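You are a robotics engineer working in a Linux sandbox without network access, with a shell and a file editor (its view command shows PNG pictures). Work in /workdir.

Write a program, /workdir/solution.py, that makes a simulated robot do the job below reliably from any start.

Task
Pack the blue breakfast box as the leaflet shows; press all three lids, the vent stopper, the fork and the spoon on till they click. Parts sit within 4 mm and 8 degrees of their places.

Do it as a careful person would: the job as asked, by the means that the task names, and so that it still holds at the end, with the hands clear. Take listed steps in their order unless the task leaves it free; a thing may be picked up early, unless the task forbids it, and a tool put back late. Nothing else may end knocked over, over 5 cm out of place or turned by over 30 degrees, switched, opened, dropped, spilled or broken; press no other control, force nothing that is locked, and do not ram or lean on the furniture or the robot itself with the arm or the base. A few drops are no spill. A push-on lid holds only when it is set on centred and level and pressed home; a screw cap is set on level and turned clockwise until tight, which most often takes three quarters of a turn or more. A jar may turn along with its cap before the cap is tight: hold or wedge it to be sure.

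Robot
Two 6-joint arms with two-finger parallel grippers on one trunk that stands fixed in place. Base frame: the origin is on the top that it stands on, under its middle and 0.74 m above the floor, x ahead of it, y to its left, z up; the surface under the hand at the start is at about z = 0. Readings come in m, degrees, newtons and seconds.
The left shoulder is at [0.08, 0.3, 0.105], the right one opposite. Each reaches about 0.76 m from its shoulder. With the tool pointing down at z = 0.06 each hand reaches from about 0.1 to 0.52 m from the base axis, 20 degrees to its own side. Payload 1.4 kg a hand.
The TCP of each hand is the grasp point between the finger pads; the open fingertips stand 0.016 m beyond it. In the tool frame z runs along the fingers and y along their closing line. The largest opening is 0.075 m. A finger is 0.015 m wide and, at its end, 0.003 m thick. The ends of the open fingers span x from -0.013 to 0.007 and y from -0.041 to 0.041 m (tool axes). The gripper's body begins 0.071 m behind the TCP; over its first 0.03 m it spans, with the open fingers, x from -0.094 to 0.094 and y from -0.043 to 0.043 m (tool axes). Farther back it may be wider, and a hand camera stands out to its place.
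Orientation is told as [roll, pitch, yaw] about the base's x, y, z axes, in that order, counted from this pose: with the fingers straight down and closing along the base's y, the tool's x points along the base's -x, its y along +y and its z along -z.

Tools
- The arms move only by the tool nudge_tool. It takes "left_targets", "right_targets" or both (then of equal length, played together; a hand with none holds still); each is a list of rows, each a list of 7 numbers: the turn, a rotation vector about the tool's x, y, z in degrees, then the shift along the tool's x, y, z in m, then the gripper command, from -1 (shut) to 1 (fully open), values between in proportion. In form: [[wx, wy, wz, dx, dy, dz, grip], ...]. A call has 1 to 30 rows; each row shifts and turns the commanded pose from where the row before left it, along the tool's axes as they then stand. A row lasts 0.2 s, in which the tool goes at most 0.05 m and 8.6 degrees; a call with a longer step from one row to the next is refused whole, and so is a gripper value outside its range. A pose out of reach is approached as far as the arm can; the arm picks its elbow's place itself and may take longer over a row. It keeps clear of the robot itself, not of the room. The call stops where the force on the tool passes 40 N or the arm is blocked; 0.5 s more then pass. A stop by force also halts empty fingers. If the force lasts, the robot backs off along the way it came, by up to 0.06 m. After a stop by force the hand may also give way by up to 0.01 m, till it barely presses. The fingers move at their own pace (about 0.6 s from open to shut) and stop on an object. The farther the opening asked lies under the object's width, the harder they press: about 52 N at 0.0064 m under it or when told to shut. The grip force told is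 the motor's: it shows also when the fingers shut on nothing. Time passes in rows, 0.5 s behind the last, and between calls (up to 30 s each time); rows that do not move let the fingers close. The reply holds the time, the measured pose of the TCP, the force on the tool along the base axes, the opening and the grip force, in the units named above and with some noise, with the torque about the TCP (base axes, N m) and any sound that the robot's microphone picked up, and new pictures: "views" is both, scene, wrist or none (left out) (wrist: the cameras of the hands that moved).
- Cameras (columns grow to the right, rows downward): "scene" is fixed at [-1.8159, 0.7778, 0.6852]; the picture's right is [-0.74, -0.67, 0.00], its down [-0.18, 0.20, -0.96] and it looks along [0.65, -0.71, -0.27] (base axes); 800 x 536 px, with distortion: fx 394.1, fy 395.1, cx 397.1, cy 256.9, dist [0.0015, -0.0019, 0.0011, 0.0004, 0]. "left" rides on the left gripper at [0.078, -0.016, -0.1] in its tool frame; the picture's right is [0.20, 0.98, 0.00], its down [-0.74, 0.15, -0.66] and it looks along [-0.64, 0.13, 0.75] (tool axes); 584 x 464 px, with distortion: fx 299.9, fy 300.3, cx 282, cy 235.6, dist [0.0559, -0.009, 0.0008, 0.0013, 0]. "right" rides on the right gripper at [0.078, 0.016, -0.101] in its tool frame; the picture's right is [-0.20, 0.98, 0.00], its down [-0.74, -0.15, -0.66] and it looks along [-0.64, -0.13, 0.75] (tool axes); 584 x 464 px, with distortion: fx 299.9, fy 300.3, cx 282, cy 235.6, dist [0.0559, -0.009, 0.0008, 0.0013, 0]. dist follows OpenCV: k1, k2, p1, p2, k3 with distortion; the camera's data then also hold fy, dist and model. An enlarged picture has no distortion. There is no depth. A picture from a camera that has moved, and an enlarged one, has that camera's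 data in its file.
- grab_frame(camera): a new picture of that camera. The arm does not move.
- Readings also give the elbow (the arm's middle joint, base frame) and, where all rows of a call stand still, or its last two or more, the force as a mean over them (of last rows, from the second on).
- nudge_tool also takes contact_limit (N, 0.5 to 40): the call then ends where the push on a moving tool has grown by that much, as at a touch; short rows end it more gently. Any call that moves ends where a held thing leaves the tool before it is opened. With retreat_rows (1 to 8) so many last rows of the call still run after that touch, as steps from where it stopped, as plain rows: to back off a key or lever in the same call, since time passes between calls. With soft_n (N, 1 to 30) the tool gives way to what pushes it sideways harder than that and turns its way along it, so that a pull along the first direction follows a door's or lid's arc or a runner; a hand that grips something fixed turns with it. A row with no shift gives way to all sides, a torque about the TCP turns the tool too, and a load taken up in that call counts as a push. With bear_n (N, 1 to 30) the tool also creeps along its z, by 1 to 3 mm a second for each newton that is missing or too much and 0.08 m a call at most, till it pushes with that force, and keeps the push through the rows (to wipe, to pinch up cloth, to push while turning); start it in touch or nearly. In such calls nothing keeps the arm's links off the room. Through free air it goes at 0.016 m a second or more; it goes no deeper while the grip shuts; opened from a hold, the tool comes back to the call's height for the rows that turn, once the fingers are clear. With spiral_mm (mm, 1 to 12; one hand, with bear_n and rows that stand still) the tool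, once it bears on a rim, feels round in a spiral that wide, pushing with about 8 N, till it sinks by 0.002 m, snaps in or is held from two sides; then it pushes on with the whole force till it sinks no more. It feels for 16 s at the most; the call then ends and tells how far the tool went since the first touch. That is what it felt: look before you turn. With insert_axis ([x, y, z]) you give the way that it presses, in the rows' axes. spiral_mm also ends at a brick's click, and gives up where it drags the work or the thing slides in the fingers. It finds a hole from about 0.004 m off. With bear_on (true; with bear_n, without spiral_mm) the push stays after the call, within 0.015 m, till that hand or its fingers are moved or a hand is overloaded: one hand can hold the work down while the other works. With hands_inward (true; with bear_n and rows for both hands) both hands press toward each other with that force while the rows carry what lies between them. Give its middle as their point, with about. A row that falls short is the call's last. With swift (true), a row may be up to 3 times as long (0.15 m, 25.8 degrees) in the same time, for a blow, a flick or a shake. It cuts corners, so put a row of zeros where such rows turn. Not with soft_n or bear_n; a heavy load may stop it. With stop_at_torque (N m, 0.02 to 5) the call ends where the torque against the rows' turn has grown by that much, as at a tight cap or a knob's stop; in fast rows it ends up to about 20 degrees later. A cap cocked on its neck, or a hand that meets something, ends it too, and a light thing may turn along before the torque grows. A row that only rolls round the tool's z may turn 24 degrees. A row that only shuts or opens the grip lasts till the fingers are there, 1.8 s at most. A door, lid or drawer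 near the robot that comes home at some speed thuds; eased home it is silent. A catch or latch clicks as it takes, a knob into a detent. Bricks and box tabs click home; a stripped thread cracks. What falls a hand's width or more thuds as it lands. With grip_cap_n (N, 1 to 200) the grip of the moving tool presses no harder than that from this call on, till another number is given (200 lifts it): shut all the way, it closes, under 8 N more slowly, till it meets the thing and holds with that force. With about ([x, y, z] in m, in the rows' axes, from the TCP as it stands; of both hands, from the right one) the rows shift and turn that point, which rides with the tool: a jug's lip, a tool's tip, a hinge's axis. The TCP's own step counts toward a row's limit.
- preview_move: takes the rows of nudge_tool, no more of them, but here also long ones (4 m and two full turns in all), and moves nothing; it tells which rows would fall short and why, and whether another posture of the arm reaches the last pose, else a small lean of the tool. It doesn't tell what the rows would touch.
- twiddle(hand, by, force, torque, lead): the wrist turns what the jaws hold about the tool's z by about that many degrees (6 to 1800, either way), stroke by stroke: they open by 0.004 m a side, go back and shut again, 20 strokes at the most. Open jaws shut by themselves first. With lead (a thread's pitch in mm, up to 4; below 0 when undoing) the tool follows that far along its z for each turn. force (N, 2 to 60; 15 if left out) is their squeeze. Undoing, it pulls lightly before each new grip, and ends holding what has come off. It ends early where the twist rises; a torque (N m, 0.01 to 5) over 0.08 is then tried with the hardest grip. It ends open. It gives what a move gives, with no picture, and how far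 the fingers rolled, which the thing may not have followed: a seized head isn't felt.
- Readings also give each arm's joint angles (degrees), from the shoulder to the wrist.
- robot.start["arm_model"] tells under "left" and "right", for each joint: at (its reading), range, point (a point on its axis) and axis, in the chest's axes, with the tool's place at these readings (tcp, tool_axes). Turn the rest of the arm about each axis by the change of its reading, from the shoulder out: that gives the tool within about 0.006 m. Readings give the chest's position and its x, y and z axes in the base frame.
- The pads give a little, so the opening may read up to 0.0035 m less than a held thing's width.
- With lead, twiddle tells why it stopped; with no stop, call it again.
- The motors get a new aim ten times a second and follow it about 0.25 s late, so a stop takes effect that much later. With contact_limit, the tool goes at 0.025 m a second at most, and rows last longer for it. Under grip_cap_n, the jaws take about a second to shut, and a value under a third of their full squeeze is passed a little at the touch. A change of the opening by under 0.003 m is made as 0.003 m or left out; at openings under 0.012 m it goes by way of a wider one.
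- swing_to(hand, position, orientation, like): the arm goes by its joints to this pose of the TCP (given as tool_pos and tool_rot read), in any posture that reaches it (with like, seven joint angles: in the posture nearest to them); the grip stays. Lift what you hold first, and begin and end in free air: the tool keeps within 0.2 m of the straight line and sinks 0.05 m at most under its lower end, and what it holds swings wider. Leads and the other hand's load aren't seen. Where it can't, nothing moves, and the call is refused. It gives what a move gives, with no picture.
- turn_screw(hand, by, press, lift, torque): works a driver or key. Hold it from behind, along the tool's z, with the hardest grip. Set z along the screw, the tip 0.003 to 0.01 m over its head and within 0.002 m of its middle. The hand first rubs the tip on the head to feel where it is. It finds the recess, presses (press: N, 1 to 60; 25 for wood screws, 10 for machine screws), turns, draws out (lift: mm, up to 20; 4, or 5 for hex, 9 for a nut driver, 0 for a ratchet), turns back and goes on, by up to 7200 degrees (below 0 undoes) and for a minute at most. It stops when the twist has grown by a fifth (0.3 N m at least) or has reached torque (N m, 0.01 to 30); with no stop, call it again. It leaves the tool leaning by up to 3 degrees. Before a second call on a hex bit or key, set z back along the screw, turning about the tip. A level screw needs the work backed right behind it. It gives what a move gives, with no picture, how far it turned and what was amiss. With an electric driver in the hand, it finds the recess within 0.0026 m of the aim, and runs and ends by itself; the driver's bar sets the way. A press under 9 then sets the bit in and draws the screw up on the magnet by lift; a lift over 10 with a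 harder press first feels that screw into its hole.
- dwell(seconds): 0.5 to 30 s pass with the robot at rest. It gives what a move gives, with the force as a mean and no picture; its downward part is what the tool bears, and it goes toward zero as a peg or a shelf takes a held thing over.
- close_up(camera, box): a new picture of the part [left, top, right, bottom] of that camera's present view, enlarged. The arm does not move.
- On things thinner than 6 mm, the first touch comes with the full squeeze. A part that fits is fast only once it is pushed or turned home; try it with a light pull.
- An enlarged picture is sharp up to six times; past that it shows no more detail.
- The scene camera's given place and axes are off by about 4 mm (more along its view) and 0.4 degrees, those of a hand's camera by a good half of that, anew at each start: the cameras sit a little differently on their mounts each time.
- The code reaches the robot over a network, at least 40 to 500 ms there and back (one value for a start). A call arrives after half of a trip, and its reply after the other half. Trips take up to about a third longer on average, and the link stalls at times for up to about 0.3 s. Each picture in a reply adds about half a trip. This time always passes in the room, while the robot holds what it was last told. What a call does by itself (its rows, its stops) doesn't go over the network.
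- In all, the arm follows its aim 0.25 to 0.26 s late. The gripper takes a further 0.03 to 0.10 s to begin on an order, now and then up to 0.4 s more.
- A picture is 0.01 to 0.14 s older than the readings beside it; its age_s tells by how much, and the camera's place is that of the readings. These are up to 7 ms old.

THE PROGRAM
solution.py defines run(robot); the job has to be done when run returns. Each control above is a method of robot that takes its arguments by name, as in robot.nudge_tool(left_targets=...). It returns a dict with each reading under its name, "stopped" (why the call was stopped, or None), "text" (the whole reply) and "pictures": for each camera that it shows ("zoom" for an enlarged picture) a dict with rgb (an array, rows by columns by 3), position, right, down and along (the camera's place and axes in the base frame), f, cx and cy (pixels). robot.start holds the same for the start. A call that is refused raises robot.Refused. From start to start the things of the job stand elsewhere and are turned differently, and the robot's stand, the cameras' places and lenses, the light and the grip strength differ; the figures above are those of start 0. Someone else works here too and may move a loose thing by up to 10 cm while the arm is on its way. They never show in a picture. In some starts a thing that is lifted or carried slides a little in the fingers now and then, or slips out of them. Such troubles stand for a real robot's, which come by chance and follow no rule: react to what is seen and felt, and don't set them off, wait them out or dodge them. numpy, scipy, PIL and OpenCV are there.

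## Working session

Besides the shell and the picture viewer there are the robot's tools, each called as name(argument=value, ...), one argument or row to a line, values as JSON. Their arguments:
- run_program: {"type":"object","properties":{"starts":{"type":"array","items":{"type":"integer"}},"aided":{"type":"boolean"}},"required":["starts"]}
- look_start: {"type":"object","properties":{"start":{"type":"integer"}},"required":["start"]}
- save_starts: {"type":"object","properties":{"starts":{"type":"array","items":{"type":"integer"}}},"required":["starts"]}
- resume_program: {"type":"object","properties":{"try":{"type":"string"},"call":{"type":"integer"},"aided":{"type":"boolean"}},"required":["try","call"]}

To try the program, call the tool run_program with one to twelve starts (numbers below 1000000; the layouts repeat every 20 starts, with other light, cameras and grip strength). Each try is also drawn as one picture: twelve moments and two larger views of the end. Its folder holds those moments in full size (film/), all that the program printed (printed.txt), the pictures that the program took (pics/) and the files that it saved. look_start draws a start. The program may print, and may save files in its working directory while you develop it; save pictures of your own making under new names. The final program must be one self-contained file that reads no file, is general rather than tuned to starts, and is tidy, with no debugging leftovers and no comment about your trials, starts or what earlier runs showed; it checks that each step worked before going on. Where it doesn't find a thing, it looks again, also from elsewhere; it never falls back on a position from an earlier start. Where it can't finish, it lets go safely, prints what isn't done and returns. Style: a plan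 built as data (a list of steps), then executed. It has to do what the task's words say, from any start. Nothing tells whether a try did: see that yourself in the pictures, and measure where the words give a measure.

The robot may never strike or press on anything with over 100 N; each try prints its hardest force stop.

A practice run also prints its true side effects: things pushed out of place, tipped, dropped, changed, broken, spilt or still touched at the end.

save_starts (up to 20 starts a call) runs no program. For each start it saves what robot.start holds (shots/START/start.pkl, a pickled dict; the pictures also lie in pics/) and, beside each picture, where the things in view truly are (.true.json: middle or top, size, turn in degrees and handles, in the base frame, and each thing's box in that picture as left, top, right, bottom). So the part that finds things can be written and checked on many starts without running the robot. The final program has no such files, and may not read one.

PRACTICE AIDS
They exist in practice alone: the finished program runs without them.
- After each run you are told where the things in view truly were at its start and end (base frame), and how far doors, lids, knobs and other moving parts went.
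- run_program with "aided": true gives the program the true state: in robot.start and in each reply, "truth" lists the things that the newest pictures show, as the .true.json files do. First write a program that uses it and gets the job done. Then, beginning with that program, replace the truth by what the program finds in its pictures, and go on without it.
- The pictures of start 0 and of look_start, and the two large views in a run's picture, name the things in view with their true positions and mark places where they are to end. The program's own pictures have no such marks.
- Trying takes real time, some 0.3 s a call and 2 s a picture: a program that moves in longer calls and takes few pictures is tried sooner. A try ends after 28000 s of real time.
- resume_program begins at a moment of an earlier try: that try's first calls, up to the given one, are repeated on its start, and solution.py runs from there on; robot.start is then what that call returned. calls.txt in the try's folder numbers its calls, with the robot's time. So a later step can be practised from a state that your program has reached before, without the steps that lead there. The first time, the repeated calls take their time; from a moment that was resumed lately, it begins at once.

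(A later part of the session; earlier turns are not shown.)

```bash
cd /workdir; cat src/h_arm.py
```

```text
# -------------------------------------------------------------------- moving

OPEN, SLACK = 0.075, 0.8
FINGER_SKIN = FINGERS[0].skin(3 * MM)
BODY_SKIN = np.vstack([PALM.skin(15 * MM), BRACKET.skin(15 * MM)])
LINK_SKIN = LINK.skin(30 * MM)
TIPS = shift(z=16 * MM)
CLASPS = [(0, 3.5), (3, 3.2), (-3, 3), (2, 2.5), (-2, 2.5), (4, 2), (-4, 0)]
CARRY = np.radians([-18, 100, 84])
MIRROR = {'left': np.ones(6), 'right': np.array([-1, 1, 1, 1, -1, -1])}


def gaps(points, shapes, limit, table=True):
    """For each set of points, its least distance from the table and the shapes, up to a limit."""
    least = np.minimum(points[..., 2] + (not table), limit)
    low, high = points.min((0, 1)) - limit, points.max((0, 1)) + limit
    for shape, T in shapes:
        corners = apply(T, shape.corners)
        if (corners.min(0) < high).all() and (corners.max(0) > low).all():
            local = apply(inverse(T), points)
            near = ((local > shape.low - limit) & (local < shape.high + limit)).all(-1)
            least[near] = np.minimum(least[near], shape.distance(local[near]))
    return least.min(1)


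class Arm:
    """One arm. Poses are true poses of the tool, as the calibrated model gives them."""

    def __init__(self, robot, hand):
        self.robot, self.hand = robot, hand
        self.model = Model(robot.start, hand)
        self.reply = robot.start
        self.aim, self.opening = read_pose(robot.start, hand), OPEN
        self.held, self.in_hand, self.gripped, self.snapped = None, None, 0.0, False
        picture = robot.start['pictures'][hand]
        self.size, self.f = np.array(picture['rgb'].shape[1::-1]), picture['f']

    def reading(self, name):
        return self.reply[f'{self.hand}_{name}']

    @property
    def q(self):
        return self.model.chain.solve(read_pose(self.reply, self.hand))

    @property
    def tool(self):
        return self.model.tool(self.q)

    @cached_property
    def stances(self):
        """Many postures with the hand over the table, and the camera's pose in each."""
        low, high = np.radians([(-100, -60, 45, 120, -70, -110), (70, 50, 150, 200, 70, 110)])
        q = np.random.default_rng(0).uniform(low, high, (300000, 6)) * MIRROR[self.hand]
        q[:, 3] -= q[:, 1] + q[:, 2]
        wrists = self.model.chain.frames(q)[3][:, :3, 3] - self.model.chain.base
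        q = q[(self.margin(q) > 4 * DEG) & (wrists[:, 0] * np.cos(q[:, 0]) + wrists[:, 1] * np.sin(q[:, 0]) > 0.08)]
        tools = self.model.tool(q)
        high = tools[:, 2, 3] > 0.09
        return q[high], tools[high] @ self.model.mount

    def links(self, q):
        """The poses of the pieces that make up the arm from the shoulder to the wrist."""
        shoulder, elbow, end = (self.model.foot @ T for T in self.model.chain.frames(q)[:3])
        return [shoulder @ shift(z=0.15), elbow, elbow @ shift(z=0.14), end @ shift(z=-0.02)]

    def shapes(self, q=None):
        """The shapes of the arm and its load, now or in the posture q."""
        q = self.q if q is None else q
        tool = self.model.tool(q)
        load = [(self.held.kind.shape, tool @ self.in_hand)] if self.held else []
        return hand_shapes(tool, self.reading('width')) + [(BRACKET, tool)] + [(LINK, T) for T in self.links(q)] + load

    def skin(self, q, opening, load=()):
        """Points on the arm, and on its load, for each posture."""
        tool, finger = self.model.tool(q), FINGER_SKIN + np.multiply.outer(opening, [[0, 0.5, 0]])
        hand = [apply(tool, points) for points in (finger, finger * [1, -1, 1], BODY_SKIN, *load)]
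        return np.concatenate(hand + [apply(T, LINK_SKIN) for T in self.links(q)], axis=1)

    def margin(self, q):
        """How far the joints are from their limits, and the elbow from straight."""
        low, high = self.model.chain.limits.T
        straight = q[..., 2] - self.model.chain.crank - 20 * DEG
        return np.nan_to_num(np.minimum(np.minimum(q - low, high - q).min(-1), straight), nan=-1)

    def mind_load(self, slipped):
        """Keeps track of the load. After a slip the fingers get time to settle, and slack fingers are shut."""
        for opening in (self.opening, 0):
            if slipped or self.reading('gripper_force') < SLACK:
                self.opening, slipped = opening, False
                self.reply = self.robot.nudge_tool(**{self.hand + '_targets': [self.row(np.zeros(6))] * 12})
        self.held.pose = self.tool @ self.in_hand
        if self.reading('width') < 0.3 * self.gripped:
            self.held.lost, self.held = True, None
            self.rise(HOVER)
            raise Setback('the hand is empty')

    def row(self, step):
        return [*np.degrees(step[:3]).tolist(), *step[3:].tolist(), 2 * min(self.opening / OPEN, 1) - 1]

    def send(self, path, touching=False, **options):
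        """Leads the tool through read poses; gives why it was stopped, if it was.

        In free air the steps count from where the tool is, which makes up for its sag;
        in touch they count from where it was last aimed.
        """
        rows, last = [], self.aim if touching else read_pose(self.reply, self.hand)
        for T in path:
            whole = twist(inverse(last) @ T)
            count = int(max(norm(whole[:3]) / (8 * DEG), norm(whole[3:]) / 0.045)) + 1
            for i in range(count):
                rows.append(self.row(twist(inverse(untwist(whole * i / count)) @ untwist(whole * (i + 1) / count))))
            last = T
        for i in range(0, len(rows), 30):
            self.reply = self.robot.nudge_tool(**{self.hand + '_targets': rows[i:i + 30]}, **options)
            self.snapped |= any(word in str(self.reply.get('heard')) for word in ('snap', 'click'))
            stopped = self.reply['stopped']
            self.aim = read_pose(self.reply, self.hand) if stopped else last
            slipped = 'left the tool' in str(stopped)
            if self.held:
                self.mind_load(slipped)
            if slipped:
                return self.send(path[np.abs(path - self.aim).sum((1, 2)).argmin():], touching=touching, **options)
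            if stopped:
                return stopped

    def follow(self, joints, **options):
        if (self.margin(joints) < -15 * DEG).any():
            raise Setback('a pose is out of reach')
        return self.send(self.model.chain.forward(joints), **options)

    def grip(self, opening, **options):
        self.opening = opening
        return self.send([self.aim], touching=True, **options)

    def clasp(self, kind, T, width):
        """Shuts the fingers on a part, with the tool at T; tells whether they have stopped on something as wide as it.

        A soft part holds only once it has given way. Met flat, it stops the fingers too soon, so they try again aslant.
        """
        wide = self.opening
        for roll, give in CLASPS if kind.shut else CLASPS[:1]:
            if roll:
                self.grip(wide)
                self.plumb(T @ TIPS @ spin(0, roll * DEG) @ inverse(TIPS), contact_limit=15)
            for _ in range(2):
                self.grip(kind.shut * MM)
            less = width - self.reading('width')
            if less > give * MM:
                break
        return self.reading('gripper_force') > SLACK and -4 * MM < less < min((14 if kind.shut else 6) * MM, 0.7 * width)

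    def height_over(self, T):
        return self.tool[2, 3] - T[2, 3]

    def plumb(self, T, step=5 * MM, **options):
        """Moves the tool onto the vertical through T, and then along it to T."""
        height = self.height_over(T)
        heights = np.linspace(height, 0, int(abs(height) / step) + 2)[1:]
        return self.follow(self.model.joints(np.array([shift(z=z) @ T for z in heights])), **options)

    def above(self, T, height):
        """The pose T lifted by this height, or as far as the joints let it."""
        poses = np.array([shift(z=z) @ T for z in np.arange(height, -5 * MM, -5 * MM).clip(0)])
        return poses[np.argmax(np.r_[self.margin(self.model.joints(poses[:-1])) > 0, True])]

    def rise(self, height, step=12 * MM):
        self.plumb(self.above(self.tool, max(height, 1 * MM)), step)

    def lower(self, T, *pauses):
        """Lowers the tool gently onto T, setting it in line at each pause; gives how far above T it ends.

        Friction can stop the arm too, so a stop counts only if a short push gets no further.
        """
        for pause in [p for p in pauses if p < self.height_over(T) - 1 * MM] + [0]:
            goal = shift(z=pause) @ T
            while self.plumb(goal, contact_limit=15) and self.height_over(goal) > 2 * MM:
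                before = self.height_over(goal)
                self.plumb(shift(z=max(before - 6 * MM, 0)) @ goal)
                if before - self.height_over(goal) < 2.5 * MM or self.height_over(goal) < 2 * MM:
                    break
            if self.height_over(goal) > 3 * MM:
                self.ease()
                break
        return self.height_over(T)

    def press(self):
        """Pushes the load straight down, harder and harder, until it snaps in."""
        q, chain, aim = self.q, self.model.chain, self.aim
        wind_up = chain.wind_up(q, self.in_hand[:3, 3])
        for force in range(10, 71, 5):
            if self.snapped or self.send([chain.forward(q + force * wind_up)] * 2, touching=True):
                break
            note('press', force, twist(inverse(chain.forward(q)) @ chain.forward(self.q)))
            if self.reading('ft_force')[2] > 36:
                break
        self.ease()

    def ease(self):
        """Takes the push off."""
        self.send([read_pose(self.reply, self.hand)] * 2, touching=True)

    def roomiest(self, T, width, shapes):
        """The opening at which the fingers, with the tool at T, are farthest from both a part and the shapes."""
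        plays = np.arange(1.5, 7, 0.5) * MM
        fingers = np.array([FINGER_SKIN + [0, width / 2 + play, 0] for play in plays])
        room = gaps(apply(T, np.concatenate([fingers, fingers * [1, -1, 1]], axis=1)), shapes, 8 * MM, table=False)
        return max(width + 2 * plays[np.minimum(room, plays).argmax()], 12.5 * MM)

    def lifted(self, q, share):
        """The posture q with the hand drawn up and in."""
        return np.r_[q[0], q[1:4] + share * (CARRY - q[1:4]), q[4:]]

    def route(self, goal, shapes):
        """A way through joint space that keeps clear of the shapes, lifted as far as that takes."""
        load = [apply(self.in_hand, self.held.kind.shape.skin(10 * MM))] if self.held else []
        start, pace, routes = self.q, 0.05 if self.held else 0.09, []
        for lift in (0, 0.1, 0.2, 0.35, 0.6, 1):
            corners = [start, self.lifted(start, lift), self.lifted(goal, lift), goal]
            path = np.vstack([np.linspace(a, b, int(np.abs(b - a).max() / pace) + 2)[1:]
                              for a, b in zip(corners, corners[1:]) if (a != b).any()])
            room = gaps(self.skin(np.vstack([start, path]), max(self.opening, self.reading('width')), load), shapes, 30 * MM)
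            steps = np.arange(len(room))
            wanted = np.minimum(np.minimum(room[0] + 4 * MM * steps, room[-1] + 4 * MM * steps[::-1]), 28 * MM)
            routes.append(((room - wanted).min() + 3 * MM, path))
            if routes[-1][0] > 0:
                return path
        return max(routes, key=lambda route: route[0])[1]

    def allows(self, T):
        """Whether the robot, which keeps a wide berth of itself, lets the tool come down on T."""
        joints = self.model.joints(np.array([self.above(T, HOVER), self.above(T, HOVER / 2), shift(z=-4 * MM) @ T]))
        poses = self.model.chain.forward(np.vstack([np.linspace(self.q, self.lifted(joints[0], 0.5), 6), joints]))
        rows = [self.row(twist(step))[:6] + [1] for step in inverse(poses[:-1]) @ poses[1:]]
        try:
            short = re.search(r'short: row ([\d, ]+)', self.robot.preview_move(**{self.hand + '_targets': rows})['text'])
        except self.robot.Refused:
            return True
        note('allows', self.hand, T[:3, 3] * 1000, short and short.string[:150])
        return not short or int(short[1].split(',')[-1]) < len(rows) - 2

    def look(self, points=None):
        """A picture, enlarged to the points if there are any."""
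        low, high = np.zeros(2), self.size
        if points is not None:
            local = apply(inverse(self.tool @ self.model.mount), points)
            pixels = local[:, :2] / local[:, 2:].clip(1e-3) * self.f + self.size / 2
            half = self.size * np.clip((np.ptp(pixels, axis=0) / self.size).max() / 2 + 0.06, 0.15, 0.5)
            middle = np.clip((pixels.min(0) + pixels.max(0)) / 2, half, self.size - half)
            low, high = middle - half, middle + half
        picture = self.robot.close_up(camera=self.hand, box=np.r_[low, high].astype(int).tolist())['pictures']['zoom']
        return View(self.model, self.q, self.reading('width'), picture)
```

```bash
cd /workdir; cat src/j_skills.py
```

```text
# -------------------------------------------------------------------- skills

SURVEY = np.radians([(8, 16, 83, 79, -33, 97), (7, -33, 125, 79, -36, 90), (-30, -24, 127, 75, -36, 87),
                     (-86, -48, 129, 73, -40, 91), (-25, -45, 127, 69, 36, -98), (-14, 6, 80, 79, 39, -93),
                     (22, -6, 87, 80, 36, -85), (108, -47, 128, 66, 36, -100)])
PARK = np.radians([65, -3, 85, 84, 0, 0])
FIRM = np.r_[np.array([0.5, 3, 0.5]) * DEG, np.array([2, 0.7, 1.5]) * MM]
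SLID = np.r_[np.array([0.7, 10, 0.7]) * DEG, np.array([6, 0.7, 6]) * MM]


def note(*words):
    pass


def corners(shape, T):
    return apply(T, block(*zip(shape.low, shape.high)))


def stray(shape, T, seat):
    """How far a part at T is off its seat: the most that any of its corners is aside, and its height."""
    turned = inverse(seat) @ T
    off = corners(shape, turned) - corners(shape, np.eye(4)) if shape.radius > 0.035 else turned[None, :3, 3]
    return norm(off[:, :2]).max(), off[:, 2].mean()


class Packer:

    def __init__(self, robot):
        self.arms = [Arm(robot, hand) for hand in MIRROR]
        self.world = World(THINGS)

    def other(self, arm):
        return self.arms[arm is self.arms[0]]

    def obstacles(self, arm):
        return self.world.shapes(arm.held) + self.other(arm).shapes()

    def travel(self, arm, q, alone=True):
        """Moves an arm to a posture, as a rule after parking the other one."""
        if arm.margin(q) < -10 * DEG:
            raise Setback('a pose is out of reach')
        if alone:
            self.park(self.other(arm))
        if np.abs(q - arm.q).max() > 1 * DEG:
            stopped = arm.follow(arm.route(q, self.obstacles(arm)))
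            if stopped:
                arm.rise(HOVER / 2)
                raise Setback(stopped)
        if alone and norm(arm.tool[:3, 3] - arm.model.tool(q)[:3, 3]) > 25 * MM:
            raise Setback('the arm fell short')

    def park(self, arm):
        if np.abs(PARK * MIRROR[arm.hand] - arm.q).max() > 5 * DEG:
            self.travel(arm, PARK * MIRROR[arm.hand], alone=False)

    def survey(self):
        sets = []
        for arm in self.arms:
            sets.append([])
            for q in SURVEY * MIRROR[arm.hand]:
                arm.follow(np.linspace(arm.q, q, int(np.abs(q - arm.q).max() / 0.1) + 2)[1:])
                sets[-1].append(arm.look())
        calibrate(sets)
        self.world.fixtures = [(POLE, self.arms[0].model.foot)] + [
            (FOOT, arm.model.foot @ shift(*arm.model.chain.base[:2])) for arm in self.arms]
        self.world.survey(sum(sets, []))

    def vantages(self, arm, point, slant, distance, avoid=(), demerit=None):
        """Up to three postures from which the arm's camera sees the point at about this slant and distance, best first."""
        q, cameras = arm.stances
        away = cameras[:, :3, 3] - point
        local = -np.einsum('nji,nj->ni', cameras[:, :3, :3], away)
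        aside = norm((local[:, :2] / local[:, 2:].clip(1e-3) - [0, -0.42]) / [0.3, 0.17])
        cost = (aside ** 4 + ((np.arccos(unit(away)[:, 2]) - slant) / (12 * DEG)) ** 2
                + (3 * np.log(norm(away) / distance)) ** 2 + 0.5 * np.abs(q - arm.q).max(1))
        other = self.other(arm).shapes() + list(avoid)
        cost += 12 * ramp(cdist(cameras[:, :3, 3], [apply(T, shape.middle)[0] for shape, T in other]).min(1), 0.28, 0.15)
        best = np.argsort(cost)[:200 if demerit else 60]
        room = np.minimum(gaps(arm.skin(q[best], OPEN), self.world.shapes(), 0.05) + 0.03,
                          gaps(arm.skin(q[best], OPEN), other, 0.08, table=False))
        found = []
        for _, i in sorted((cost[i] + 40 * (0.08 - gap) + (demerit(cameras[i, :3, 3]) if demerit else 0), i)
                           for i, gap in zip(best, room) if gap > 0.05):
            if len(found) < 3 and all(norm(away[i] - away[j]) > 0.1 for j in found):
                found.append(i)
        return list(q[found])

    def guess(self, thing, slack=3.0):
        tilted = lean_of(thing.pose) > 2 * DEG and not thing.parent
        return Guess(thing.kind.shape, self.world.tint(thing, thing.pose), thing.pose, doubt(4 if tilted else 0.3, slack, slack, 1))

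    def accept(self, thing, guess):
        """Takes a measured pose over if the fit was good; gives its match, or else 0."""
        note('sight', thing.name, twist(shift(*-thing.middle) @ guess.pose @ inverse(thing.pose) @ shift(*thing.middle)), guess)
        good = merit(guess) > 0.3 and (guess.match > 0.55 or guess.shape.radius < 0.1)
        if good and thing.kind.shape.radius > 0.1:
            self.world.move(thing, guess.pose)
        elif good:
            thing.pose = guess.pose
        return good * guess.match

    def sight(self, thing, views, slacks=(3, 10)):
        """Measures a thing near where it should be, farther out if it fits badly there; gives 0 if it is not there."""
        guesses = []
        for slack in slacks:
            if not guesses or guesses[-1].match < 0.92:
                guesses.append(self.guess(thing, slack))
                fit(views, guesses[-1:], self.world.screens(thing), min(slack + 2, thing.kind.reach) * MM)
        return self.accept(thing, max(guesses, key=lambda guess: merit(guess) + 0.03 * (guess is guesses[0])))

    def examine(self, thing):
        """Looks at a part closely from several sides, to tell how it lies; tells whether it is there."""
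        arm = min((arm for arm in self.arms if not arm.held), key=lambda arm: norm(arm.model.chain.base - thing.middle))
        arm.opening, views, screens = OPEN, [], self.world.screens(thing)

        def demerit(eye):
            hidden = any(shape.hides(apply(inverse(T), eye)[0], apply(inverse(T), thing.middle), 5 * MM)[0] for shape, T in screens)
            return 10 * hidden + sum(8 * (unit(eye - thing.middle) @ unit(v.eye - thing.middle)) ** 6 for v in views)

        for _ in range(3):
            for q in self.vantages(arm, thing.middle, 45 * DEG, 0.22, demerit=demerit)[:1]:
                self.travel(arm, q)
                views.append(arm.look(corners(thing.kind.shape, thing.pose)))
        guess = self.world.orient(thing, views)
        if merit(guess) > 0.35:
            thing.pose, thing.doubtful = self.world.way_round(thing, guess.pose, views), False
        return not thing.doubtful

    def find(self, thing):
        """Looks for a thing that is not where it was, from more and more places."""
        note('find', thing.name)
        views, refuted = [], []
        last = np.r_[(0.3, 0) if thing.pose is None else thing.middle[:2], 0.02]
        arms = sorted((arm for arm in self.arms if not arm.held), key=lambda arm: norm(arm.model.chain.base - last))
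        rounds = [(arms[0], last)] + [(arm, None) for arm in arms] + [
            (arm, np.array([x, y * MIRROR[arm.hand][0], 0.02])) for arm in arms for x, y in product((0.15, 0.4), (0.05, 0.45))]
        for arm, point in rounds:
            arm.opening = OPEN
            for q in SURVEY * MIRROR[arm.hand] if point is None else self.vantages(arm, point, 20 * DEG, 0.3):
                self.travel(arm, q)
                views.append(arm.look())
                before = [(t, t.pose) for t in self.world.family(thing)]
                while len(views) > 1 and self.world.search([thing], views, refuted):
                    note('found', thing.pose[:3, 3] * 1000, lean_of(thing.pose) / DEG)
                    thing.doubtful = len(before) == 1 and bool(thing.kind.grips[UPRIGHT])
                    if not thing.doubtful or self.examine(thing):
                        thing.lost = False
                        return
                    refuted.append(thing.middle)
                    thing.pose = before[0][1]
        raise DeadEnd(f'the {thing.name} is not to be seen')

    def allows(self, arm, T):
        """Asks the robot about a tool pose that is close to its own body."""
        if min(berth(arm, T)) > 0.2:
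            return True
        self.park(self.other(arm))
        return arm.allows(T)

    def plan(self, thing, goals, rise, failed, direct=True):
        planner = Planner(self.world, self.arms, thing, goals, rise)
        for carry in failed:
            planner.avoid(carry)
        carry = planner.choose(self.allows, direct)
        note('carry', thing.name, carry and (carry.arm.hand, round(float(carry.cost), 1), 'relay' * carry.relay, *(int(np.arccos(-(T @ carry.hold)[2, 2]) / DEG + 0.5) for T in (carry.start, carry.seat))))
        return carry

    def pick(self, carry, thing):
        """Closes in on a part, sighting it on the way, and grips it."""
        arm, box = carry.arm, self.world['box']
        marks = [thing.parent.base] if thing.parent else [thing]
        if not thing.parent and self.world.over_box(thing.middle) and not self.world['box lid'].parent:
            marks.insert(0, box)
        arm.opening, thing.pose = OPEN, carry.start
        top = max(apply(t.pose, t.kind.shape.corners)[:, 2].max() for t in [thing] + marks)
        clear = top - (thing.pose @ carry.hold @ TIPS)[2, 3] + 10 * MM
        hover = max(HOVER * ramp((thing.pose @ carry.hold)[2, 0], -0.8, -0.4), clear + 15 * MM)
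        self.travel(arm, arm.model.joints(arm.above(thing.pose @ carry.hold, hover)))
        for low in (False, True):
            view = arm.look()
            for mark in marks:
                if not self.sight(mark, [view]):
                    arm.rise(HOVER * low)
                    mark.lost = True
                    raise Setback(f'the {mark.name} is not where it was')
            arm.opening = arm.roomiest(thing.pose @ carry.hold, carry.width, self.world.shapes(thing))
            if not low:
                arm.plumb(shift(z=clear) @ thing.pose @ carry.hold, 8 * MM, grip_cap_n=thing.kind.squeeze)
        left = arm.lower(thing.pose @ carry.hold, clear - 6 * MM)
        note('down', left * 1000, twist(inverse(thing.pose @ carry.hold) @ arm.tool))
        if left > 4 * MM:
            arm.rise(HOVER)
            raise Setback(f'the fingers did not get round the {thing.name}')
        if not arm.clasp(thing.kind, thing.pose @ carry.hold, carry.width):
            arm.grip(max(arm.reading('width') + 5 * MM, carry.width + 2 * PLAY))
            arm.rise(HOVER)
            thing.lost, thing.parent = True, None
            raise Setback(f'the {thing.name} is not in the hand')
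        self.world.take(thing)
        arm.held, arm.in_hand, arm.gripped = thing, inverse(carry.hold), carry.width
        arm.in_hand[[0, 2], 3] = (inverse(arm.tool) @ thing.pose)[[0, 2], 3]

    def let_go(self, arm, rise):
        thing, arm.held = arm.held, None
        thing.pose = arm.tool @ arm.in_hand
        arm.grip(arm.roomiest(arm.tool, arm.gripped, self.world.shapes(thing)))
        arm.rise(rise)

    def post_watcher(self, arm, T):
        """Puts the other hand's camera where it sees the held part from a new side, with the tool at T."""
        watcher, shape = self.other(arm), arm.held.kind.shape
        points = apply(T @ arm.in_hand, shape.points[::1 + len(shape.points) // 60])
        middle, hand = points.mean(0), hand_shapes(T, arm.gripped) + [(BRACKET, T)]
        own = unit((T @ arm.model.mount)[:3, 3] - middle)

        def demerit(eye):
            hidden = np.any([part.hides(apply(inverse(at), eye)[0], apply(inverse(at), points), 3 * MM * (part is PALM)) for part, at in hand], axis=0)
            return 8 * hidden.mean() + 4 * (unit(eye - middle) @ own).clip(0) ** 4

        for q in self.vantages(watcher, middle, (40 if shape is BOX_LID else 55) * DEG, 0.38, arm.shapes(arm.model.joints(T)), demerit)[:1]:
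            watcher.opening = OPEN
            self.travel(watcher, q, alone=False)
            return watcher

    def watch(self, watcher, mark, *others):
        """The watcher's view, set right by a mark whose pose is known; None if the mark does not show."""
        holder = self.other(watcher)
        view = watcher.look(np.vstack([corners(t.kind.shape, t.pose) for t in (mark, *others)]))
        view.load = [(shape, T) for shape, T in holder.shapes() if shape is not holder.held.kind.shape]
        fits = []
        for aside in (0, 8 * MM, -8 * MM):
            if all(guess.match < 0.85 for guess, _ in fits):
                guess, moved = self.guess(mark, 0.1), copy(view)
                guess.doubt /= 5
                moved.place(view.camera @ shift(y=aside))
                fit([moved], [guess], self.world.screens(mark), (8 if aside else 15) * MM, [moved])
                fits.append((guess, moved))
        guess, moved = max(fits, key=lambda pair: merit(pair[0]))
        note('watcher', mark.name, twist(shift(*-mark.middle) @ moved.camera @ inverse(view.camera) @ shift(*mark.middle)), *[g for g, _ in fits])
        return moved if guess.match > 0.55 and merit(guess) > 0.4 else None

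    def peek(self, arm, base, watcher):
        """Draws the held part away for a moment; gives the pose of what it hid, as seen from the watcher."""
        q = arm.q
        self.travel(arm, arm.lifted(q, 0.7), alone=False)
        view = watcher and self.watch(watcher, base)
        base.lost = not view
        if base.lost:
            raise Setback(f'the {base.name} is not where it was')
        self.travel(arm, q, alone=False)
        return inverse(view.camera) @ base.pose

    def measure_held(self, arm, views, others, free):
        """Fits the held part, along with other guesses; a part that is not free is taken to be in the hand as it was."""
        thing, tool = arm.held, views[0].tool
        screens = [(shape, T) for shape, T in self.world.screens(thing) if all(shape is not g.shape for g in others)]
        shape = sandwich(round(arm.reading('width') / MM + 0.5)) if thing.kind.shape is SANDWICH else thing.kind.shape
        held = Guess(shape, self.world.tint(thing, thing.pose), tool @ arm.in_hand, FIRM if free else FIRM / 5, tool)
        fit(views, others + [held], screens, (5 if free else 3) * MM, views[1:])
        note('held', thing.name, twist(inverse(tool) @ held.pose @ inverse(arm.in_hand)), held)
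        if free and held.match < 0.85:
            slides = [Guess(held.shape, held.colour, tool @ shift(z=z * MM) @ spin(1, angle * DEG) @ arm.in_hand, SLID, tool)
                      for z, angle in product((3, 10), (-10, 0, 10))]
            for slid in slides:
                fit(views, [slid], screens + [(g.shape, g.pose) for g in others], 6 * MM)
            held = max([held] + slides, key=lambda guess: merit(guess) + 0.1 * (guess is held))
            note('slid?', twist(inverse(tool) @ held.pose @ inverse(arm.in_hand)), held)
        if merit(held) > 0.35:
            thing.pose, arm.in_hand = held.pose, inverse(tool) @ held.pose

    def line_up(self, arm, parent, watcher, hidden, free):
        """Measures the held part and what it goes to, with both cameras; tells whether that is still there.

        hidden is the pose from peek, if the part hides what it goes to.
        """
        thing, base, views = arm.held, parent.base, [arm.look()]
        if hidden is None:
            self.sight(base, views)
            views += filter(None, [watcher and self.watch(watcher, base, thing)])
            fixed = self.guess(base)
            self.measure_held(arm, views, [fixed], free)
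            base.lost = not self.accept(base, fixed)
        else:
            self.measure_held(arm, views, [], free)
            views += filter(None, [self.watch(watcher, thing)])
            if len(views) > 1:
                self.measure_held(arm, views, [], False)
                self.world.move(base, views[1].camera @ hidden)
        if free and parent is not base and not base.lost:
            self.sight(parent, views, [1])
            note('onto', ('truth', parent, parent.pose, self.world['box']))
        note('at', ('truth', thing, thing.pose, self.world['box']))
        return not base.lost

    def put(self, carry, step):
        """Brings the held part over its seat, lowers it, presses it home if it clicks, and lets go; tells whether it went in."""
        arm, thing, parent = carry.arm, carry.arm.held, self.world[step.into]
        clear, meet, seat = step.clear * MM, step.meet * MM, inverse(parent.pose) @ carry.seat

        def above(height=0):
            return shift(z=height) @ parent.pose @ seat @ inverse(arm.in_hand)

        def look(free):
            if not self.line_up(arm, parent, watcher, hidden, free):
                arm.rise(clear + 30 * MM - arm.height_over(above()))
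                raise Setback(f'the {parent.base.name} is not where it was')

        self.travel(arm, arm.model.joints(above(clear + 15 * MM)))
        watcher = self.post_watcher(arm, above(meet))
        arm.grip(arm.opening)
        arm.snapped = False
        for _ in range(3):
            hidden = self.peek(arm, parent, watcher) if thing.kind.shape is BOX_LID else None
            look(True)
            arm.lower(above(meet + 9 * MM), clear - meet - 6 * MM)
            look(meet > 0)
            arm.lower(above(), meet + 6 * MM, meet + 3 * MM)
            self.line_up(arm, parent, watcher, hidden, False)
            parent.base.lost = False
            aside, high = stray(thing.kind.shape, thing.pose, parent.pose @ seat)
            note('down', aside * 1000, high * 1000, arm.height_over(above()) * 1000)
            if step.clicks and not arm.snapped and aside < 2.5 * MM and high < meet + 2.5 * MM:
                arm.press()
                note('pressed', arm.snapped, twist(inverse(above()) @ arm.tool))
            if arm.snapped if step.clicks else aside < 4 * MM and high < 3.5 * MM:
                self.let_go(arm, clear + 10 * MM)
                thing.join(parent, step.pose)
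                return True
            arm.rise(clear + 15 * MM - high)
        return False

    def set_down(self, carry):
        arm, thing = carry.arm, carry.arm.held
        self.travel(arm, arm.model.joints(arm.above(carry.seat @ inverse(arm.in_hand), HOVER * 0.75)))
        arm.lower(carry.seat @ inverse(arm.in_hand), 5 * MM)
        self.let_go(arm, HOVER)
        thing.pose, thing.doubtful = carry.seat, lean_of(carry.start) > 30 * DEG

    def inspect(self, thing):
        """Looks down on a part that was put in, until it matches well; gives the seat nearest to it."""
        base, sightings = thing.base, []
        arm = min(self.arms, key=lambda arm: norm(arm.model.chain.base - thing.middle) + norm(arm.tool[:3, 3] - thing.middle) / 4)
        self.park(self.other(arm))
        arm.opening = OPEN
        for q in self.vantages(arm, thing.middle, 5 * DEG, 0.23):
            self.travel(arm, q)
            views = [arm.look()]
            if not self.sight(base, views):
                continue
            if base is thing:
                return thing.pose
            seat = min(alike(thing.kind, base.pose @ thing.seat), key=lambda T: norm(rotvec(inverse(T) @ thing.pose)))
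            thing.pose = shift(*(thing.pose - seat)[:2, 3]) @ seat
            if match := self.sight(thing, views):
                note('seated', twist(inverse(seat) @ thing.pose), ('truth', thing, thing.pose, self.world['box']))
                sightings.append((match, inverse(base.pose) @ thing.pose, inverse(base.pose) @ seat))
                if match > 0.85:
                    break
        if not sightings:
            thing.lost, thing.parent = True, None
            raise Setback(f'the {thing.name} is not in its place')
        thing.pose, seat = base.pose @ max(sightings, key=lambda sighting: sighting[0])[1:]
        return seat

    def adjust(self, thing, seat, failed):
        """Takes a part that is a little off its seat and shifts it there; tells whether there was room for that."""
        carry = self.plan(thing, alike(thing.kind, seat), HOVER, failed)
        if not carry:
            return False
        arm, parent = carry.arm, thing.parent
        offset = inverse(thing.pose) @ seat
        offset = shift(*offset[:2, 3]) @ spin(2, yaw_of(offset) * bool(thing.kind.period))
        offset = inverse(carry.start) @ thing.pose @ offset @ inverse(thing.pose) @ carry.start
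        self.pick(carry, thing)
        goal = thing.pose @ offset @ inverse(arm.in_hand)
        arm.rise(4 * MM)
        arm.lower(goal, 2.5 * MM)
        self.let_go(arm, HOVER)
        thing.parent = parent
        return True

    def in_place(self, step, failed):
        """Whether a part that was put in is where it belongs; if not, it is shifted there."""
        thing = self.world[step.part]
        seat = self.inspect(thing)
        off = twist(inverse(seat) @ thing.pose)
        aside, askew = norm(off[3:5]), abs(off[2]) * bool(thing.kind.period)
        if aside < step.play * MM and askew < 4 * DEG:
            return True
        if not step.loose:
            thing.parent = None
        elif not self.adjust(thing, seat, failed):
            if aside < 4 * MM and askew < 8 * DEG:
                return True
            raise DeadEnd(f'there is no room to shift the {thing.name}')
        return False

    def do(self, step):
        """Carries out a step, trying again after setbacks."""
        thing, parent = self.world[step.part], self.world[step.into]
        failed, refused = [], False
        for _ in range(16):
            carry = None
            try:
                for other in self.world.things.values():
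                    if other.lost:
                        self.find(other)
                held = any(arm.held for arm in self.arms)
                goals, rise = alike(thing.kind, parent.pose @ step.pose), (step.clear + 15) * MM
                aside, high = min(stray(thing.kind.shape, thing.pose, goal) for goal in goals)
                if step.loose and not step.clicks and not held and aside < 10 * MM and abs(high) < 3 * MM:
                    thing.join(parent, step.pose)
                if thing.parent:
                    if self.in_place(step, failed):
                        return
                    continue
                if thing.doubtful and not held and not self.examine(thing):
                    thing.lost = True
                    continue
                carry = refused and held and self.plan(thing, goals, rise, failed, False) or self.plan(thing, goals, rise, failed)
                if not carry:
                    raise DeadEnd(f'no hand can take the {thing.name} to its place')
                if not held:
                    self.pick(carry, thing)
                    if thing.kind.shut:
                        carry.arm.rise(14 * MM, 0.7 * MM)
                    carry.arm.rise(HOVER - 14 * MM * bool(thing.kind.shut))
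                if carry.relay:
                    self.set_down(carry)
                    thing.doubtful |= refused
                refused = not carry.relay and not self.put(carry, step)
            except Setback as setback:
                note('setback', setback)
                if carry and not thing.lost and not carry.arm.held:
                    failed.append(carry)
        raise DeadEnd(f'the {thing.name} does not go into its place')

    def finish(self):
        """Lays down what a hand still holds, and takes the hands away."""
        for arm in sorted(self.arms, key=lambda arm: not arm.held):
            try:
                if arm.held:
                    carry = self.plan(arm.held, arm.held.pose[None], HOVER, [], False)
                    if carry:
                        self.set_down(carry)
                    else:
                        arm.lower(shift(z=-arm.height_over(np.eye(4))) @ arm.tool)
                        self.let_go(arm, HOVER)
                self.park(arm)
            except Setback as setback:
                print(f'The {arm.hand} arm could not be put away: {setback}.')
```

```bash
cd /workdir; cat src/g_world.py; cat src/k_plan.py
```

```text
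# ------------------------------------------------------------- finding things

CELL = 3 * MM
CORNER, CELLS = np.array([-0.09, -0.75]), (270, 500)
FLOORS = np.array([0, 10]) * MM
CLUTTER = 50 * MM


@dataclass(eq=False)
class Thing:
    name: str
    kind: Kind
    colour: str
    pose: np.ndarray = None
    parent: 'Thing' = None
    seat: np.ndarray = None
    lost: bool = False
    doubtful: bool = True
    taken: bool = False

    @property
    def root(self):
        return self.parent.root if self.parent else self

    @property
    def base(self):
        """The large thing that this is, or that it sits in."""
        return self if self.kind.shape.radius > 0.1 else self.parent.base

    @property
    def middle(self):
        return apply(self.pose, self.kind.shape.middle)[0]

    @property
    def stands(self):
        """The fixtures that it rests in, until it is first taken."""
        return [(shape, self.pose @ T) for shape, T in self.kind.stands if not self.taken]

    def join(self, parent, seat):
        """Makes it a part of the parent; its seat is kept in the frame of the large thing that this sits in."""
        self.parent, self.seat = parent, seat if parent is parent.base else parent.seat @ seat


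def plan_map(views, colour, z, screens=()):
    """How well the views agree that the colour is at height z, for each cell of the table."""
    total, weights = np.zeros((2, *CELLS[::-1]), np.float32)
    rows, columns = np.ogrid[:CELLS[1], :CELLS[0]]
    for view in views:
        to_rays = inverse(view.camera)[:3] @ [[CELL, 0, CORNER[0]], [0, CELL, CORNER[1]], [0, 0, z], [0, 0, 1]]
        to_pixels = np.array([[view.f, 0, view.centre[0]], [0, view.f, view.centre[1]], [0, 0, 1]]) @ to_rays
        free = np.ones(view.size[::-1], np.float32)
        for shape, T in view.hand() + list(screens):
            for solid in shape.solids:
                cv2.fillConvexPoly(free, cv2.convexHull(view.pixels(apply(T, solid)).astype(np.int32)), 0)
        like, free = (cv2.warpPerspective(image, to_pixels, CELLS, flags=cv2.INTER_LINEAR | cv2.WARP_INVERSE_MAP)
                      for image in (cv2.blur(view.mask(colour), (3, 3)), cv2.erode(free, np.ones((7, 7)))))
        depth = to_rays[2, 0] * columns + to_rays[2, 1] * rows + to_rays[2, 2]
        away = np.hypot(columns * CELL + CORNER[0] - view.eye[0], rows * CELL + CORNER[1] - view.eye[1])
        weight = free * (depth > 0.02) / (1 + (away / 0.3) ** 4)
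        total += like * weight
        weights += weight
    return total / (weights + 0.05)


def footprint(shape, T, corner=CORNER, size=CELLS):
    """The cells that a shape covers."""
    image = np.zeros(size[::-1], np.float32)
    for solid in [shape.corners] if shape is BOX else shape.solids:
        outline = np.round((apply(T, solid)[:, :2] - corner) / CELL * 16).astype(np.int32)
        cv2.fillConvexPoly(image, cv2.convexHull(outline), 1, shift=4)
    return image


def cells(points):
    """The rows and columns of the cells under the points."""
    index = ((points[..., :2] - CORNER) / CELL).astype(int).clip(0, np.array(CELLS) - 1)
    return index[..., 1], index[..., 0]


def headroom(relief, points):
    """For each set of points, its least height over the relief."""
    return (points[..., 2] - relief[cells(points)]).min(-1)


def seeds(votes, shape, rest, period, count):
    """The poses at which the shape's footprint fits the votes best."""
    size = int(shape.radius / CELL) + 7
    yaws = np.linspace(-period / 2, period / 2, int(period * shape.radius / (8 * MM)) + 1, endpoint=False)
    best, best_yaw = np.zeros((2, *votes.shape), np.float32)
    for yaw in yaws:
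        inside = footprint(shape, spin(2, yaw) @ rest, -size * CELL, (2 * size + 1,) * 2)
        around = cv2.dilate(inside, np.ones((9, 9))) - cv2.dilate(inside, np.ones((3, 3)))
        score = cv2.filter2D(votes, -1, inside / inside.sum() - 0.7 * around / around.sum(), borderType=cv2.BORDER_CONSTANT)
        best_yaw[score > best] = yaw
        best = np.maximum(best, score)
    found, top = [], best.max()
    while len(found) < count and best.max() > max(0.12, top / 3):
        row, column = np.unravel_index(best.argmax(), best.shape)
        found.append(shift(*CORNER + CELL * np.array([column, row])) @ spin(2, best_yaw[row, column]) @ rest)
        cv2.circle(best, (int(column), int(row)), max(size // 2, 8), 0, -1)
    return found


def nearest(views, point, count=5):
    """The views that show the point from closest by."""
    shown = [v for v in views if v.shows(point[None], [(PALM, v.tool)])[0] and norm(v.eye - point) < 0.55]
    return sorted(shown, key=lambda v: norm(v.eye - point) / v.f)[:count]


def contrast(views, marks, T, screens):
    """How much the pairs of marks differ in lightness."""
    total = 0
    for view, pairs in product(views, marks):
        points = apply(T, pairs)
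        shown = view.shows(points.reshape(-1, 3), view.hand() + screens, -0.5 * MM).reshape(-1, 2).all(1)
        light = np.log(view.sample(view.rgb, points).sum(2, dtype=float) + 30)
        total += abs(shown @ (light[:, 0] - light[:, 1])) * view.f / norm(view.eye - points[0, 0])
    return total


def merit(guess, demand=0.7):
    """A match counts for less where little of the shape was seen."""
    return guess.match * guess.seen / (guess.seen + demand * guess.shape.radius)


class World:
    """The things on the table and where they are thought to be."""

    def __init__(self, things):
        self.things = {name: Thing(name, KINDS[kind], colour) for name, kind, colour in things}
        self.fixtures = []
        self.table, self.bare, self.clutter = np.zeros((3, *CELLS[::-1]), np.float32)

    def __getitem__(self, name):
        return self.things[name]

    def shapes(self, *without):
        placed = [t for t in self.things.values() if t.pose is not None]
        return sum((t.stands for t in placed), self.fixtures) + [(t.kind.shape, t.pose) for t in placed if t not in without]

    def take(self, thing):
        """Parts a thing from what it rests in."""
        self.fixtures += thing.stands
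        thing.taken, thing.parent = True, None

    def family(self, thing):
        """The thing and all that is packed together with it."""
        return [other for other in self.things.values() if other.root is thing.root]

    def move(self, thing, T):
        """Gives a thing a new pose and carries its family along."""
        for other in self.family(thing):
            if other is not thing:
                other.pose = T @ inverse(thing.pose) @ other.pose
        thing.pose = T

    def over_box(self, point, margin=15 * MM):
        box = self['box'].pose
        return box is not None and (np.abs(apply(inverse(box), point)[0]) < BOX.high + [margin, margin, 0.1]).all()

    def tint(self, thing, T):
        """The colour to look for at the pose T; the box's light takes the yellow out of toast."""
        return 'warm' if thing.colour == 'toast' and self.over_box(T[:3, 3]) else thing.colour

    def screens(self, *without):
        return [(shape, T) for shape, T in self.shapes(*without) if shape not in (BOARD, FOOT, HOLDER, RAIL)]

    def boards(self):
        return sum((footprint(*item) for item in self.shapes() if item[0] is BOARD), np.zeros_like(self.table)) > 0

    def survey(self, views):
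        """Maps the table and looks for all things that have not been found."""
        self.bare = cv2.morphologyEx((plan_map(views, 'wood', 0) > 0.7).astype(np.uint8), cv2.MORPH_OPEN, np.ones((9, 9)))
        self.table = cv2.fillConvexPoly(np.zeros_like(self.table), cv2.convexHull(cv2.findNonZero(self.bare)), 1)
        self.table = cv2.erode(self.table, np.ones((11, 11)))
        for large, small in ((1, 0.25), (0.25, 0.1), (0.1, 0.04), (0.04, 0)):
            self.search([t for t in self.things.values() if t.pose is None and large > t.kind.shape.radius > small], views)
        for thing in self.things.values():
            thing.lost = thing.pose is None and thing.kind.shape not in (BOARD, LEAFLET)
        unknown = self.table * (1 - self.bare) * (sum(footprint(*item) for item in self.shapes()) == 0)
        self.clutter = cv2.dilate(cv2.morphologyEx(unknown, cv2.MORPH_OPEN, np.ones((15, 15))), np.ones((9, 9)))

    def search(self, things, views, refuted=()):
        """Looks all over the views, except at the refuted points, for the things; gives those that were found."""
        lost = [other for thing in things for other in self.family(thing)]
        tried = {key: [g for g in self.candidates(thing, views, lost)
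                       if merit(g, 4) > 0.2 and all(norm(g.middle - point) > 15 * MM for point in refuted)]
                 for key, thing in {(t.kind, t.colour): t for t in things}.items()}
        found = []
        for colour in sorted({t.colour for t in things}):
            rivals = [t for t in things if t.colour == colour]
            choices = [{t: g for t, g in zip(rivals, guesses) if g} for guesses in product(*(tried[t.kind, colour] + [None] for t in rivals))]
            choices = [c for c in choices if not any(a.covers(b.middle) or b.covers(a.middle) for a, b in combinations(c.values(), 2))]
            for thing, guess in max(choices, key=lambda c: sum(merit(g, 4) ** 2 for g in c.values())).items():
                self.move(thing, self.way_round(thing, guess.pose, views))
                found.append(thing)
        for thing in found:
            guess = self.measure(thing, views, thing.pose, 3 * MM, self.family(thing))
            guess = guess if thing.parent else self.settle(thing, views, guess)
            self.move(thing, guess.pose)
            thing.doubtful = bool(thing.kind.grips[UPRIGHT]) and (guess.match < thing.kind.sure or lean_of(thing.pose) > 30 * DEG)
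            note('search', thing.name, thing.pose[:3, 3] * 1000, lean_of(thing.pose) / DEG, guess)
        return found

    def way_round(self, thing, T, views):
        """T or T half a turn round, whichever the thing's marks speak for."""
        ways = [T, T @ spin(2, HALF)] if thing.kind.marks else [T]
        if len(self.family(thing)) > 1:
            return max(ways, key=lambda T: T[:3, 0] @ thing.pose[:3, 0])
        near = nearest(views, apply(T, thing.kind.shape.middle)[0], 8)
        return max(ways, key=lambda T: contrast(near, thing.kind.marks, T, []))

    def candidates(self, thing, views, lost):
        kind = thing.kind
        floor = thing.pose[2, 3] if thing.parent else kind.floor * MM
        prints = [(shape, T) for shape, T in self.shapes(*lost) if shape is LEAFLET]
        votes = plan_map(views, 'ridge' if kind.reach < 5 else thing.colour, floor + kind.level * MM, prints) * self.table
        if kind.stands and not thing.lost:
            votes *= self.boards()
        for other in self.things.values():
            if other not in lost and other.pose is not None and other.kind.shape is not BOARD:
                if other.colour == thing.colour or other.kind.shape is LEAFLET:
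                    votes *= 1 - cv2.dilate(footprint(other.kind.shape, other.pose), np.ones((5, 5)))
        return [self.measure(thing, views, shift(z=floor) @ T, kind.reach * MM, lost)
                for T in seeds(votes, kind.shape, np.eye(4), HALF if kind.marks else kind.period, 6 if kind.stable else 10)]

    def measure(self, thing, views, T, reach, without):
        """Fits a thing to the views, beginning at the pose T."""
        kind = thing.kind
        guess = Guess(kind.shape, self.tint(thing, T), T, doubt(kind.lean, 10, 20, 1 + min(kind.lean * 2, 5)))
        return self.fitted(guess, views, reach, without)

    def fitted(self, guess, views, reach, without):
        """Fits a guess to the nearest views, of which those that were not calibrated may give a little."""
        near = [copy(view) for view in (views if guess.shape.radius > 0.2 else nearest(views, guess.middle))]
        fit(near, [guess], self.screens(*without), reach, [view for view in near if not view.calibrated])
        return guess

    def orient(self, thing, views):
        """Fits a thing to close views in each way that it may lie; gives the best fit."""
        kind = thing.kind
        starts, unsure = [thing.pose], [t for t in self.things.values() if t is thing or t.doubtful and t.kind.grips[UPRIGHT]]
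        if not kind.stable:
            starts += [thing.pose @ shift(y=y * MM) for y in range(-180, 181, 8)]
        elif not kind.period:
            starts += [shift(*thing.middle) @ spin(2, yaw) @ pose(rest[:3, :3]) @ shift(*-kind.shape.middle)
                       for rest in kind.rests for yaw in np.arange(0, kind.period_at(rest) or 0.1, 45 * DEG)]
        guesses = [self.measure(thing, views, T, kind.reach * MM, unsure) for T in starts]
        guesses = [max(same, key=merit) for rest in range(len(kind.rests))
                   if (same := [g for g in guesses if kind.rest_of(g.pose) == rest])]
        guesses = [self.settle(thing, views, self.measure(thing, views, g.pose, 3 * MM, unsure)) for g in guesses]
        note('orient', thing.name, *[w for g in guesses for w in (lean_of(g.pose) / DEG, g)])
        return max(guesses, key=lambda g: g.seen * (g.match - 0.4) * (1.1 if kind.rest_of(g.pose) == 0 else 1))

    def settle(self, thing, views, guess):
        """The guess laid flat on the nearest floor, if that fits the views about as well."""
        kind, shape = thing.kind, thing.kind.shape
        rest = kind.rests[kind.rest_of(guess.pose)]
        axis = 0 if abs(rest[2, 2]) > 0.5 else 2
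        T = spin(2, yaw_of(guess.pose[:, axis:]) - yaw_of(rest[:, axis:])) @ rest
        offset = guess.middle - apply(T, shape.middle)[0]
        boxed = shape.radius < 0.1 and self.over_box(guess.middle, 0)
        floors = self['box'].pose[2:3, 3] + 4 * MM if boxed else np.r_[FLOORS, [kind.floor * MM] * bool(kind.stands)]
        likely = FLOORS[int(self.boards()[cells(guess.middle)])]
        offset[2] = floors[np.argmin(np.abs(floors - offset[2]) - 5 * MM * (floors == likely))]
        flat = self.fitted(Guess(shape, guess.colour, shift(*offset) @ T, doubt(0.05, 5, 5, 0.3)), views, 5 * MM, [thing])
        return flat if flat.match > guess.match - 0.04 and shape.radius < 0.2 else guess

    def relief(self, thing):
        """The height of what stands on each cell of the table, but for the thing."""
        known = [footprint(shape, T) * apply(T, shape.corners)[:, 2].max() for shape, T in self.shapes(thing)]
        return np.max(known + [self.clutter * CLUTTER], axis=0)

    def spots(self, thing, rest):
        """Poses in which a thing could be laid on a free, flat piece of the table or a board."""
        shape, size = thing.kind.shape, int(thing.kind.shape.radius / CELL) + 8
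        boards = self.boards()
        free = sum(footprint(*item) for item in self.shapes(thing) if item[0] is not BOARD) == 0
        found = []
        for T in spin(2, np.arange(0, thing.kind.period_at(rest) or 0.1, 30 * DEG)) @ rest:
            room = cv2.dilate(footprint(shape, T, -size * CELL, (2 * size + 1,) * 2), np.ones((9, 9))).astype(np.uint8)
            for floor, flat in zip(FLOORS, (~boards & (self.bare > 0), boards)):
                fits = cv2.erode((flat & free).astype(np.uint8), room)[::8, ::8]
                found += [shift(*CORNER + 8 * CELL * cell, floor) @ T for cell in np.argwhere(fits.T)]
        return np.array(found).reshape(-1, 4, 4)


# ---------------------------------------------------------------------- plan

@dataclass
class Step:
    """Seats a part in another; the seat is x, y, z in mm and a turn in degrees.

    clear, meet: how far above its seat it is clear of everything, and first meets what takes it, in mm.
    play: how far aside it may be seen afterwards, in mm.
    loose: whether it can be shifted about afterwards.
    """
    part: str
    into: str
    seat: tuple
    clear: float
    meet: float
    play: float
    loose: bool = False
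    clicks: bool = False

    @property
    def pose(self):
        return shift(*np.array(self.seat[:3]) * MM) @ spin(2, self.seat[3] * DEG)


THINGS = [
    ('leaflet', 'leaflet', 'white'), ('one board', 'board', 'grey'), ('other board', 'board', 'grey'),
    ('box', 'box', 'blue'), ('box lid', 'box lid', 'pale'),
    ('long divider', 'long divider', 'pale'), ('short divider', 'short divider', 'pale'),
    ('first sandwich', 'sandwich', 'toast'), ('second sandwich', 'sandwich', 'toast'),
    ('red pot', 'pot', 'red'), ('red pot lid', 'pot lid', 'red'),
    ('green pot', 'pot', 'green'), ('green pot lid', 'pot lid', 'green'),
    ('stopper', 'stopper', 'orange'), ('fork', 'fork', 'orange'), ('spoon', 'spoon', 'orange'),
]

FILLING = [
    Step('long divider', 'box', (20.1, 0, 4, 0), 52, 50, 3.5),
    Step('short divider', 'box', (57.5, 0, 4, 90), 52, 50, 3.5),
    Step('red pot', 'box', (58, -30.5, 4, 0), 52, 0, 2.9, loose=True),
    Step('green pot', 'box', (58, 30.5, 4, 0), 52, 0, 2.9, loose=True),
    Step('red pot lid', 'red pot', (0, 0, 28, 0), 25, 8, 2.3, loose=True, clicks=True),
    Step('green pot lid', 'green pot', (0, 0, 28, 0), 25, 8, 2.3, loose=True, clicks=True),
    Step('first sandwich', 'box', (-37.5, -27, 5, 0), 51, 0, 2.5, loose=True),
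    Step('second sandwich', 'box', (-37.5, 27, 5, 0), 51, 0, 2.5, loose=True),
]
# A step whose part is already in only checks it, and shifts it back if need be.
LAST_LOOK = [replace(step, play=3) for step in FILLING[4:7]]
CLOSING = [
    Step('box lid', 'box', (0, 0, 48.3, 0), 15, 9, 5, clicks=True),
    Step('stopper', 'box lid', (74, 0, 6, 0), 25, 5, 5, clicks=True),
    Step('fork', 'box lid', (0, -43, 15, 0), 20, 7, 5, clicks=True),
    Step('spoon', 'box lid', (0, 43, 15, 0), 20, 7, 5, clicks=True),
]
PLAN = FILLING + LAST_LOOK + CLOSING


def run(robot):
    packer, left = Packer(robot), list(PLAN)
    try:
        packer.survey()
        while left:
            packer.do(left[0])
            left.pop(0)
    except DeadEnd as reason:
        parts = [step.part for step in left if step is left[0] or not packer.world[step.part].parent]
        print(f'Stopped, as {reason}. Not done:', ', '.join(dict.fromkeys(parts)))
    packer.finish()
```

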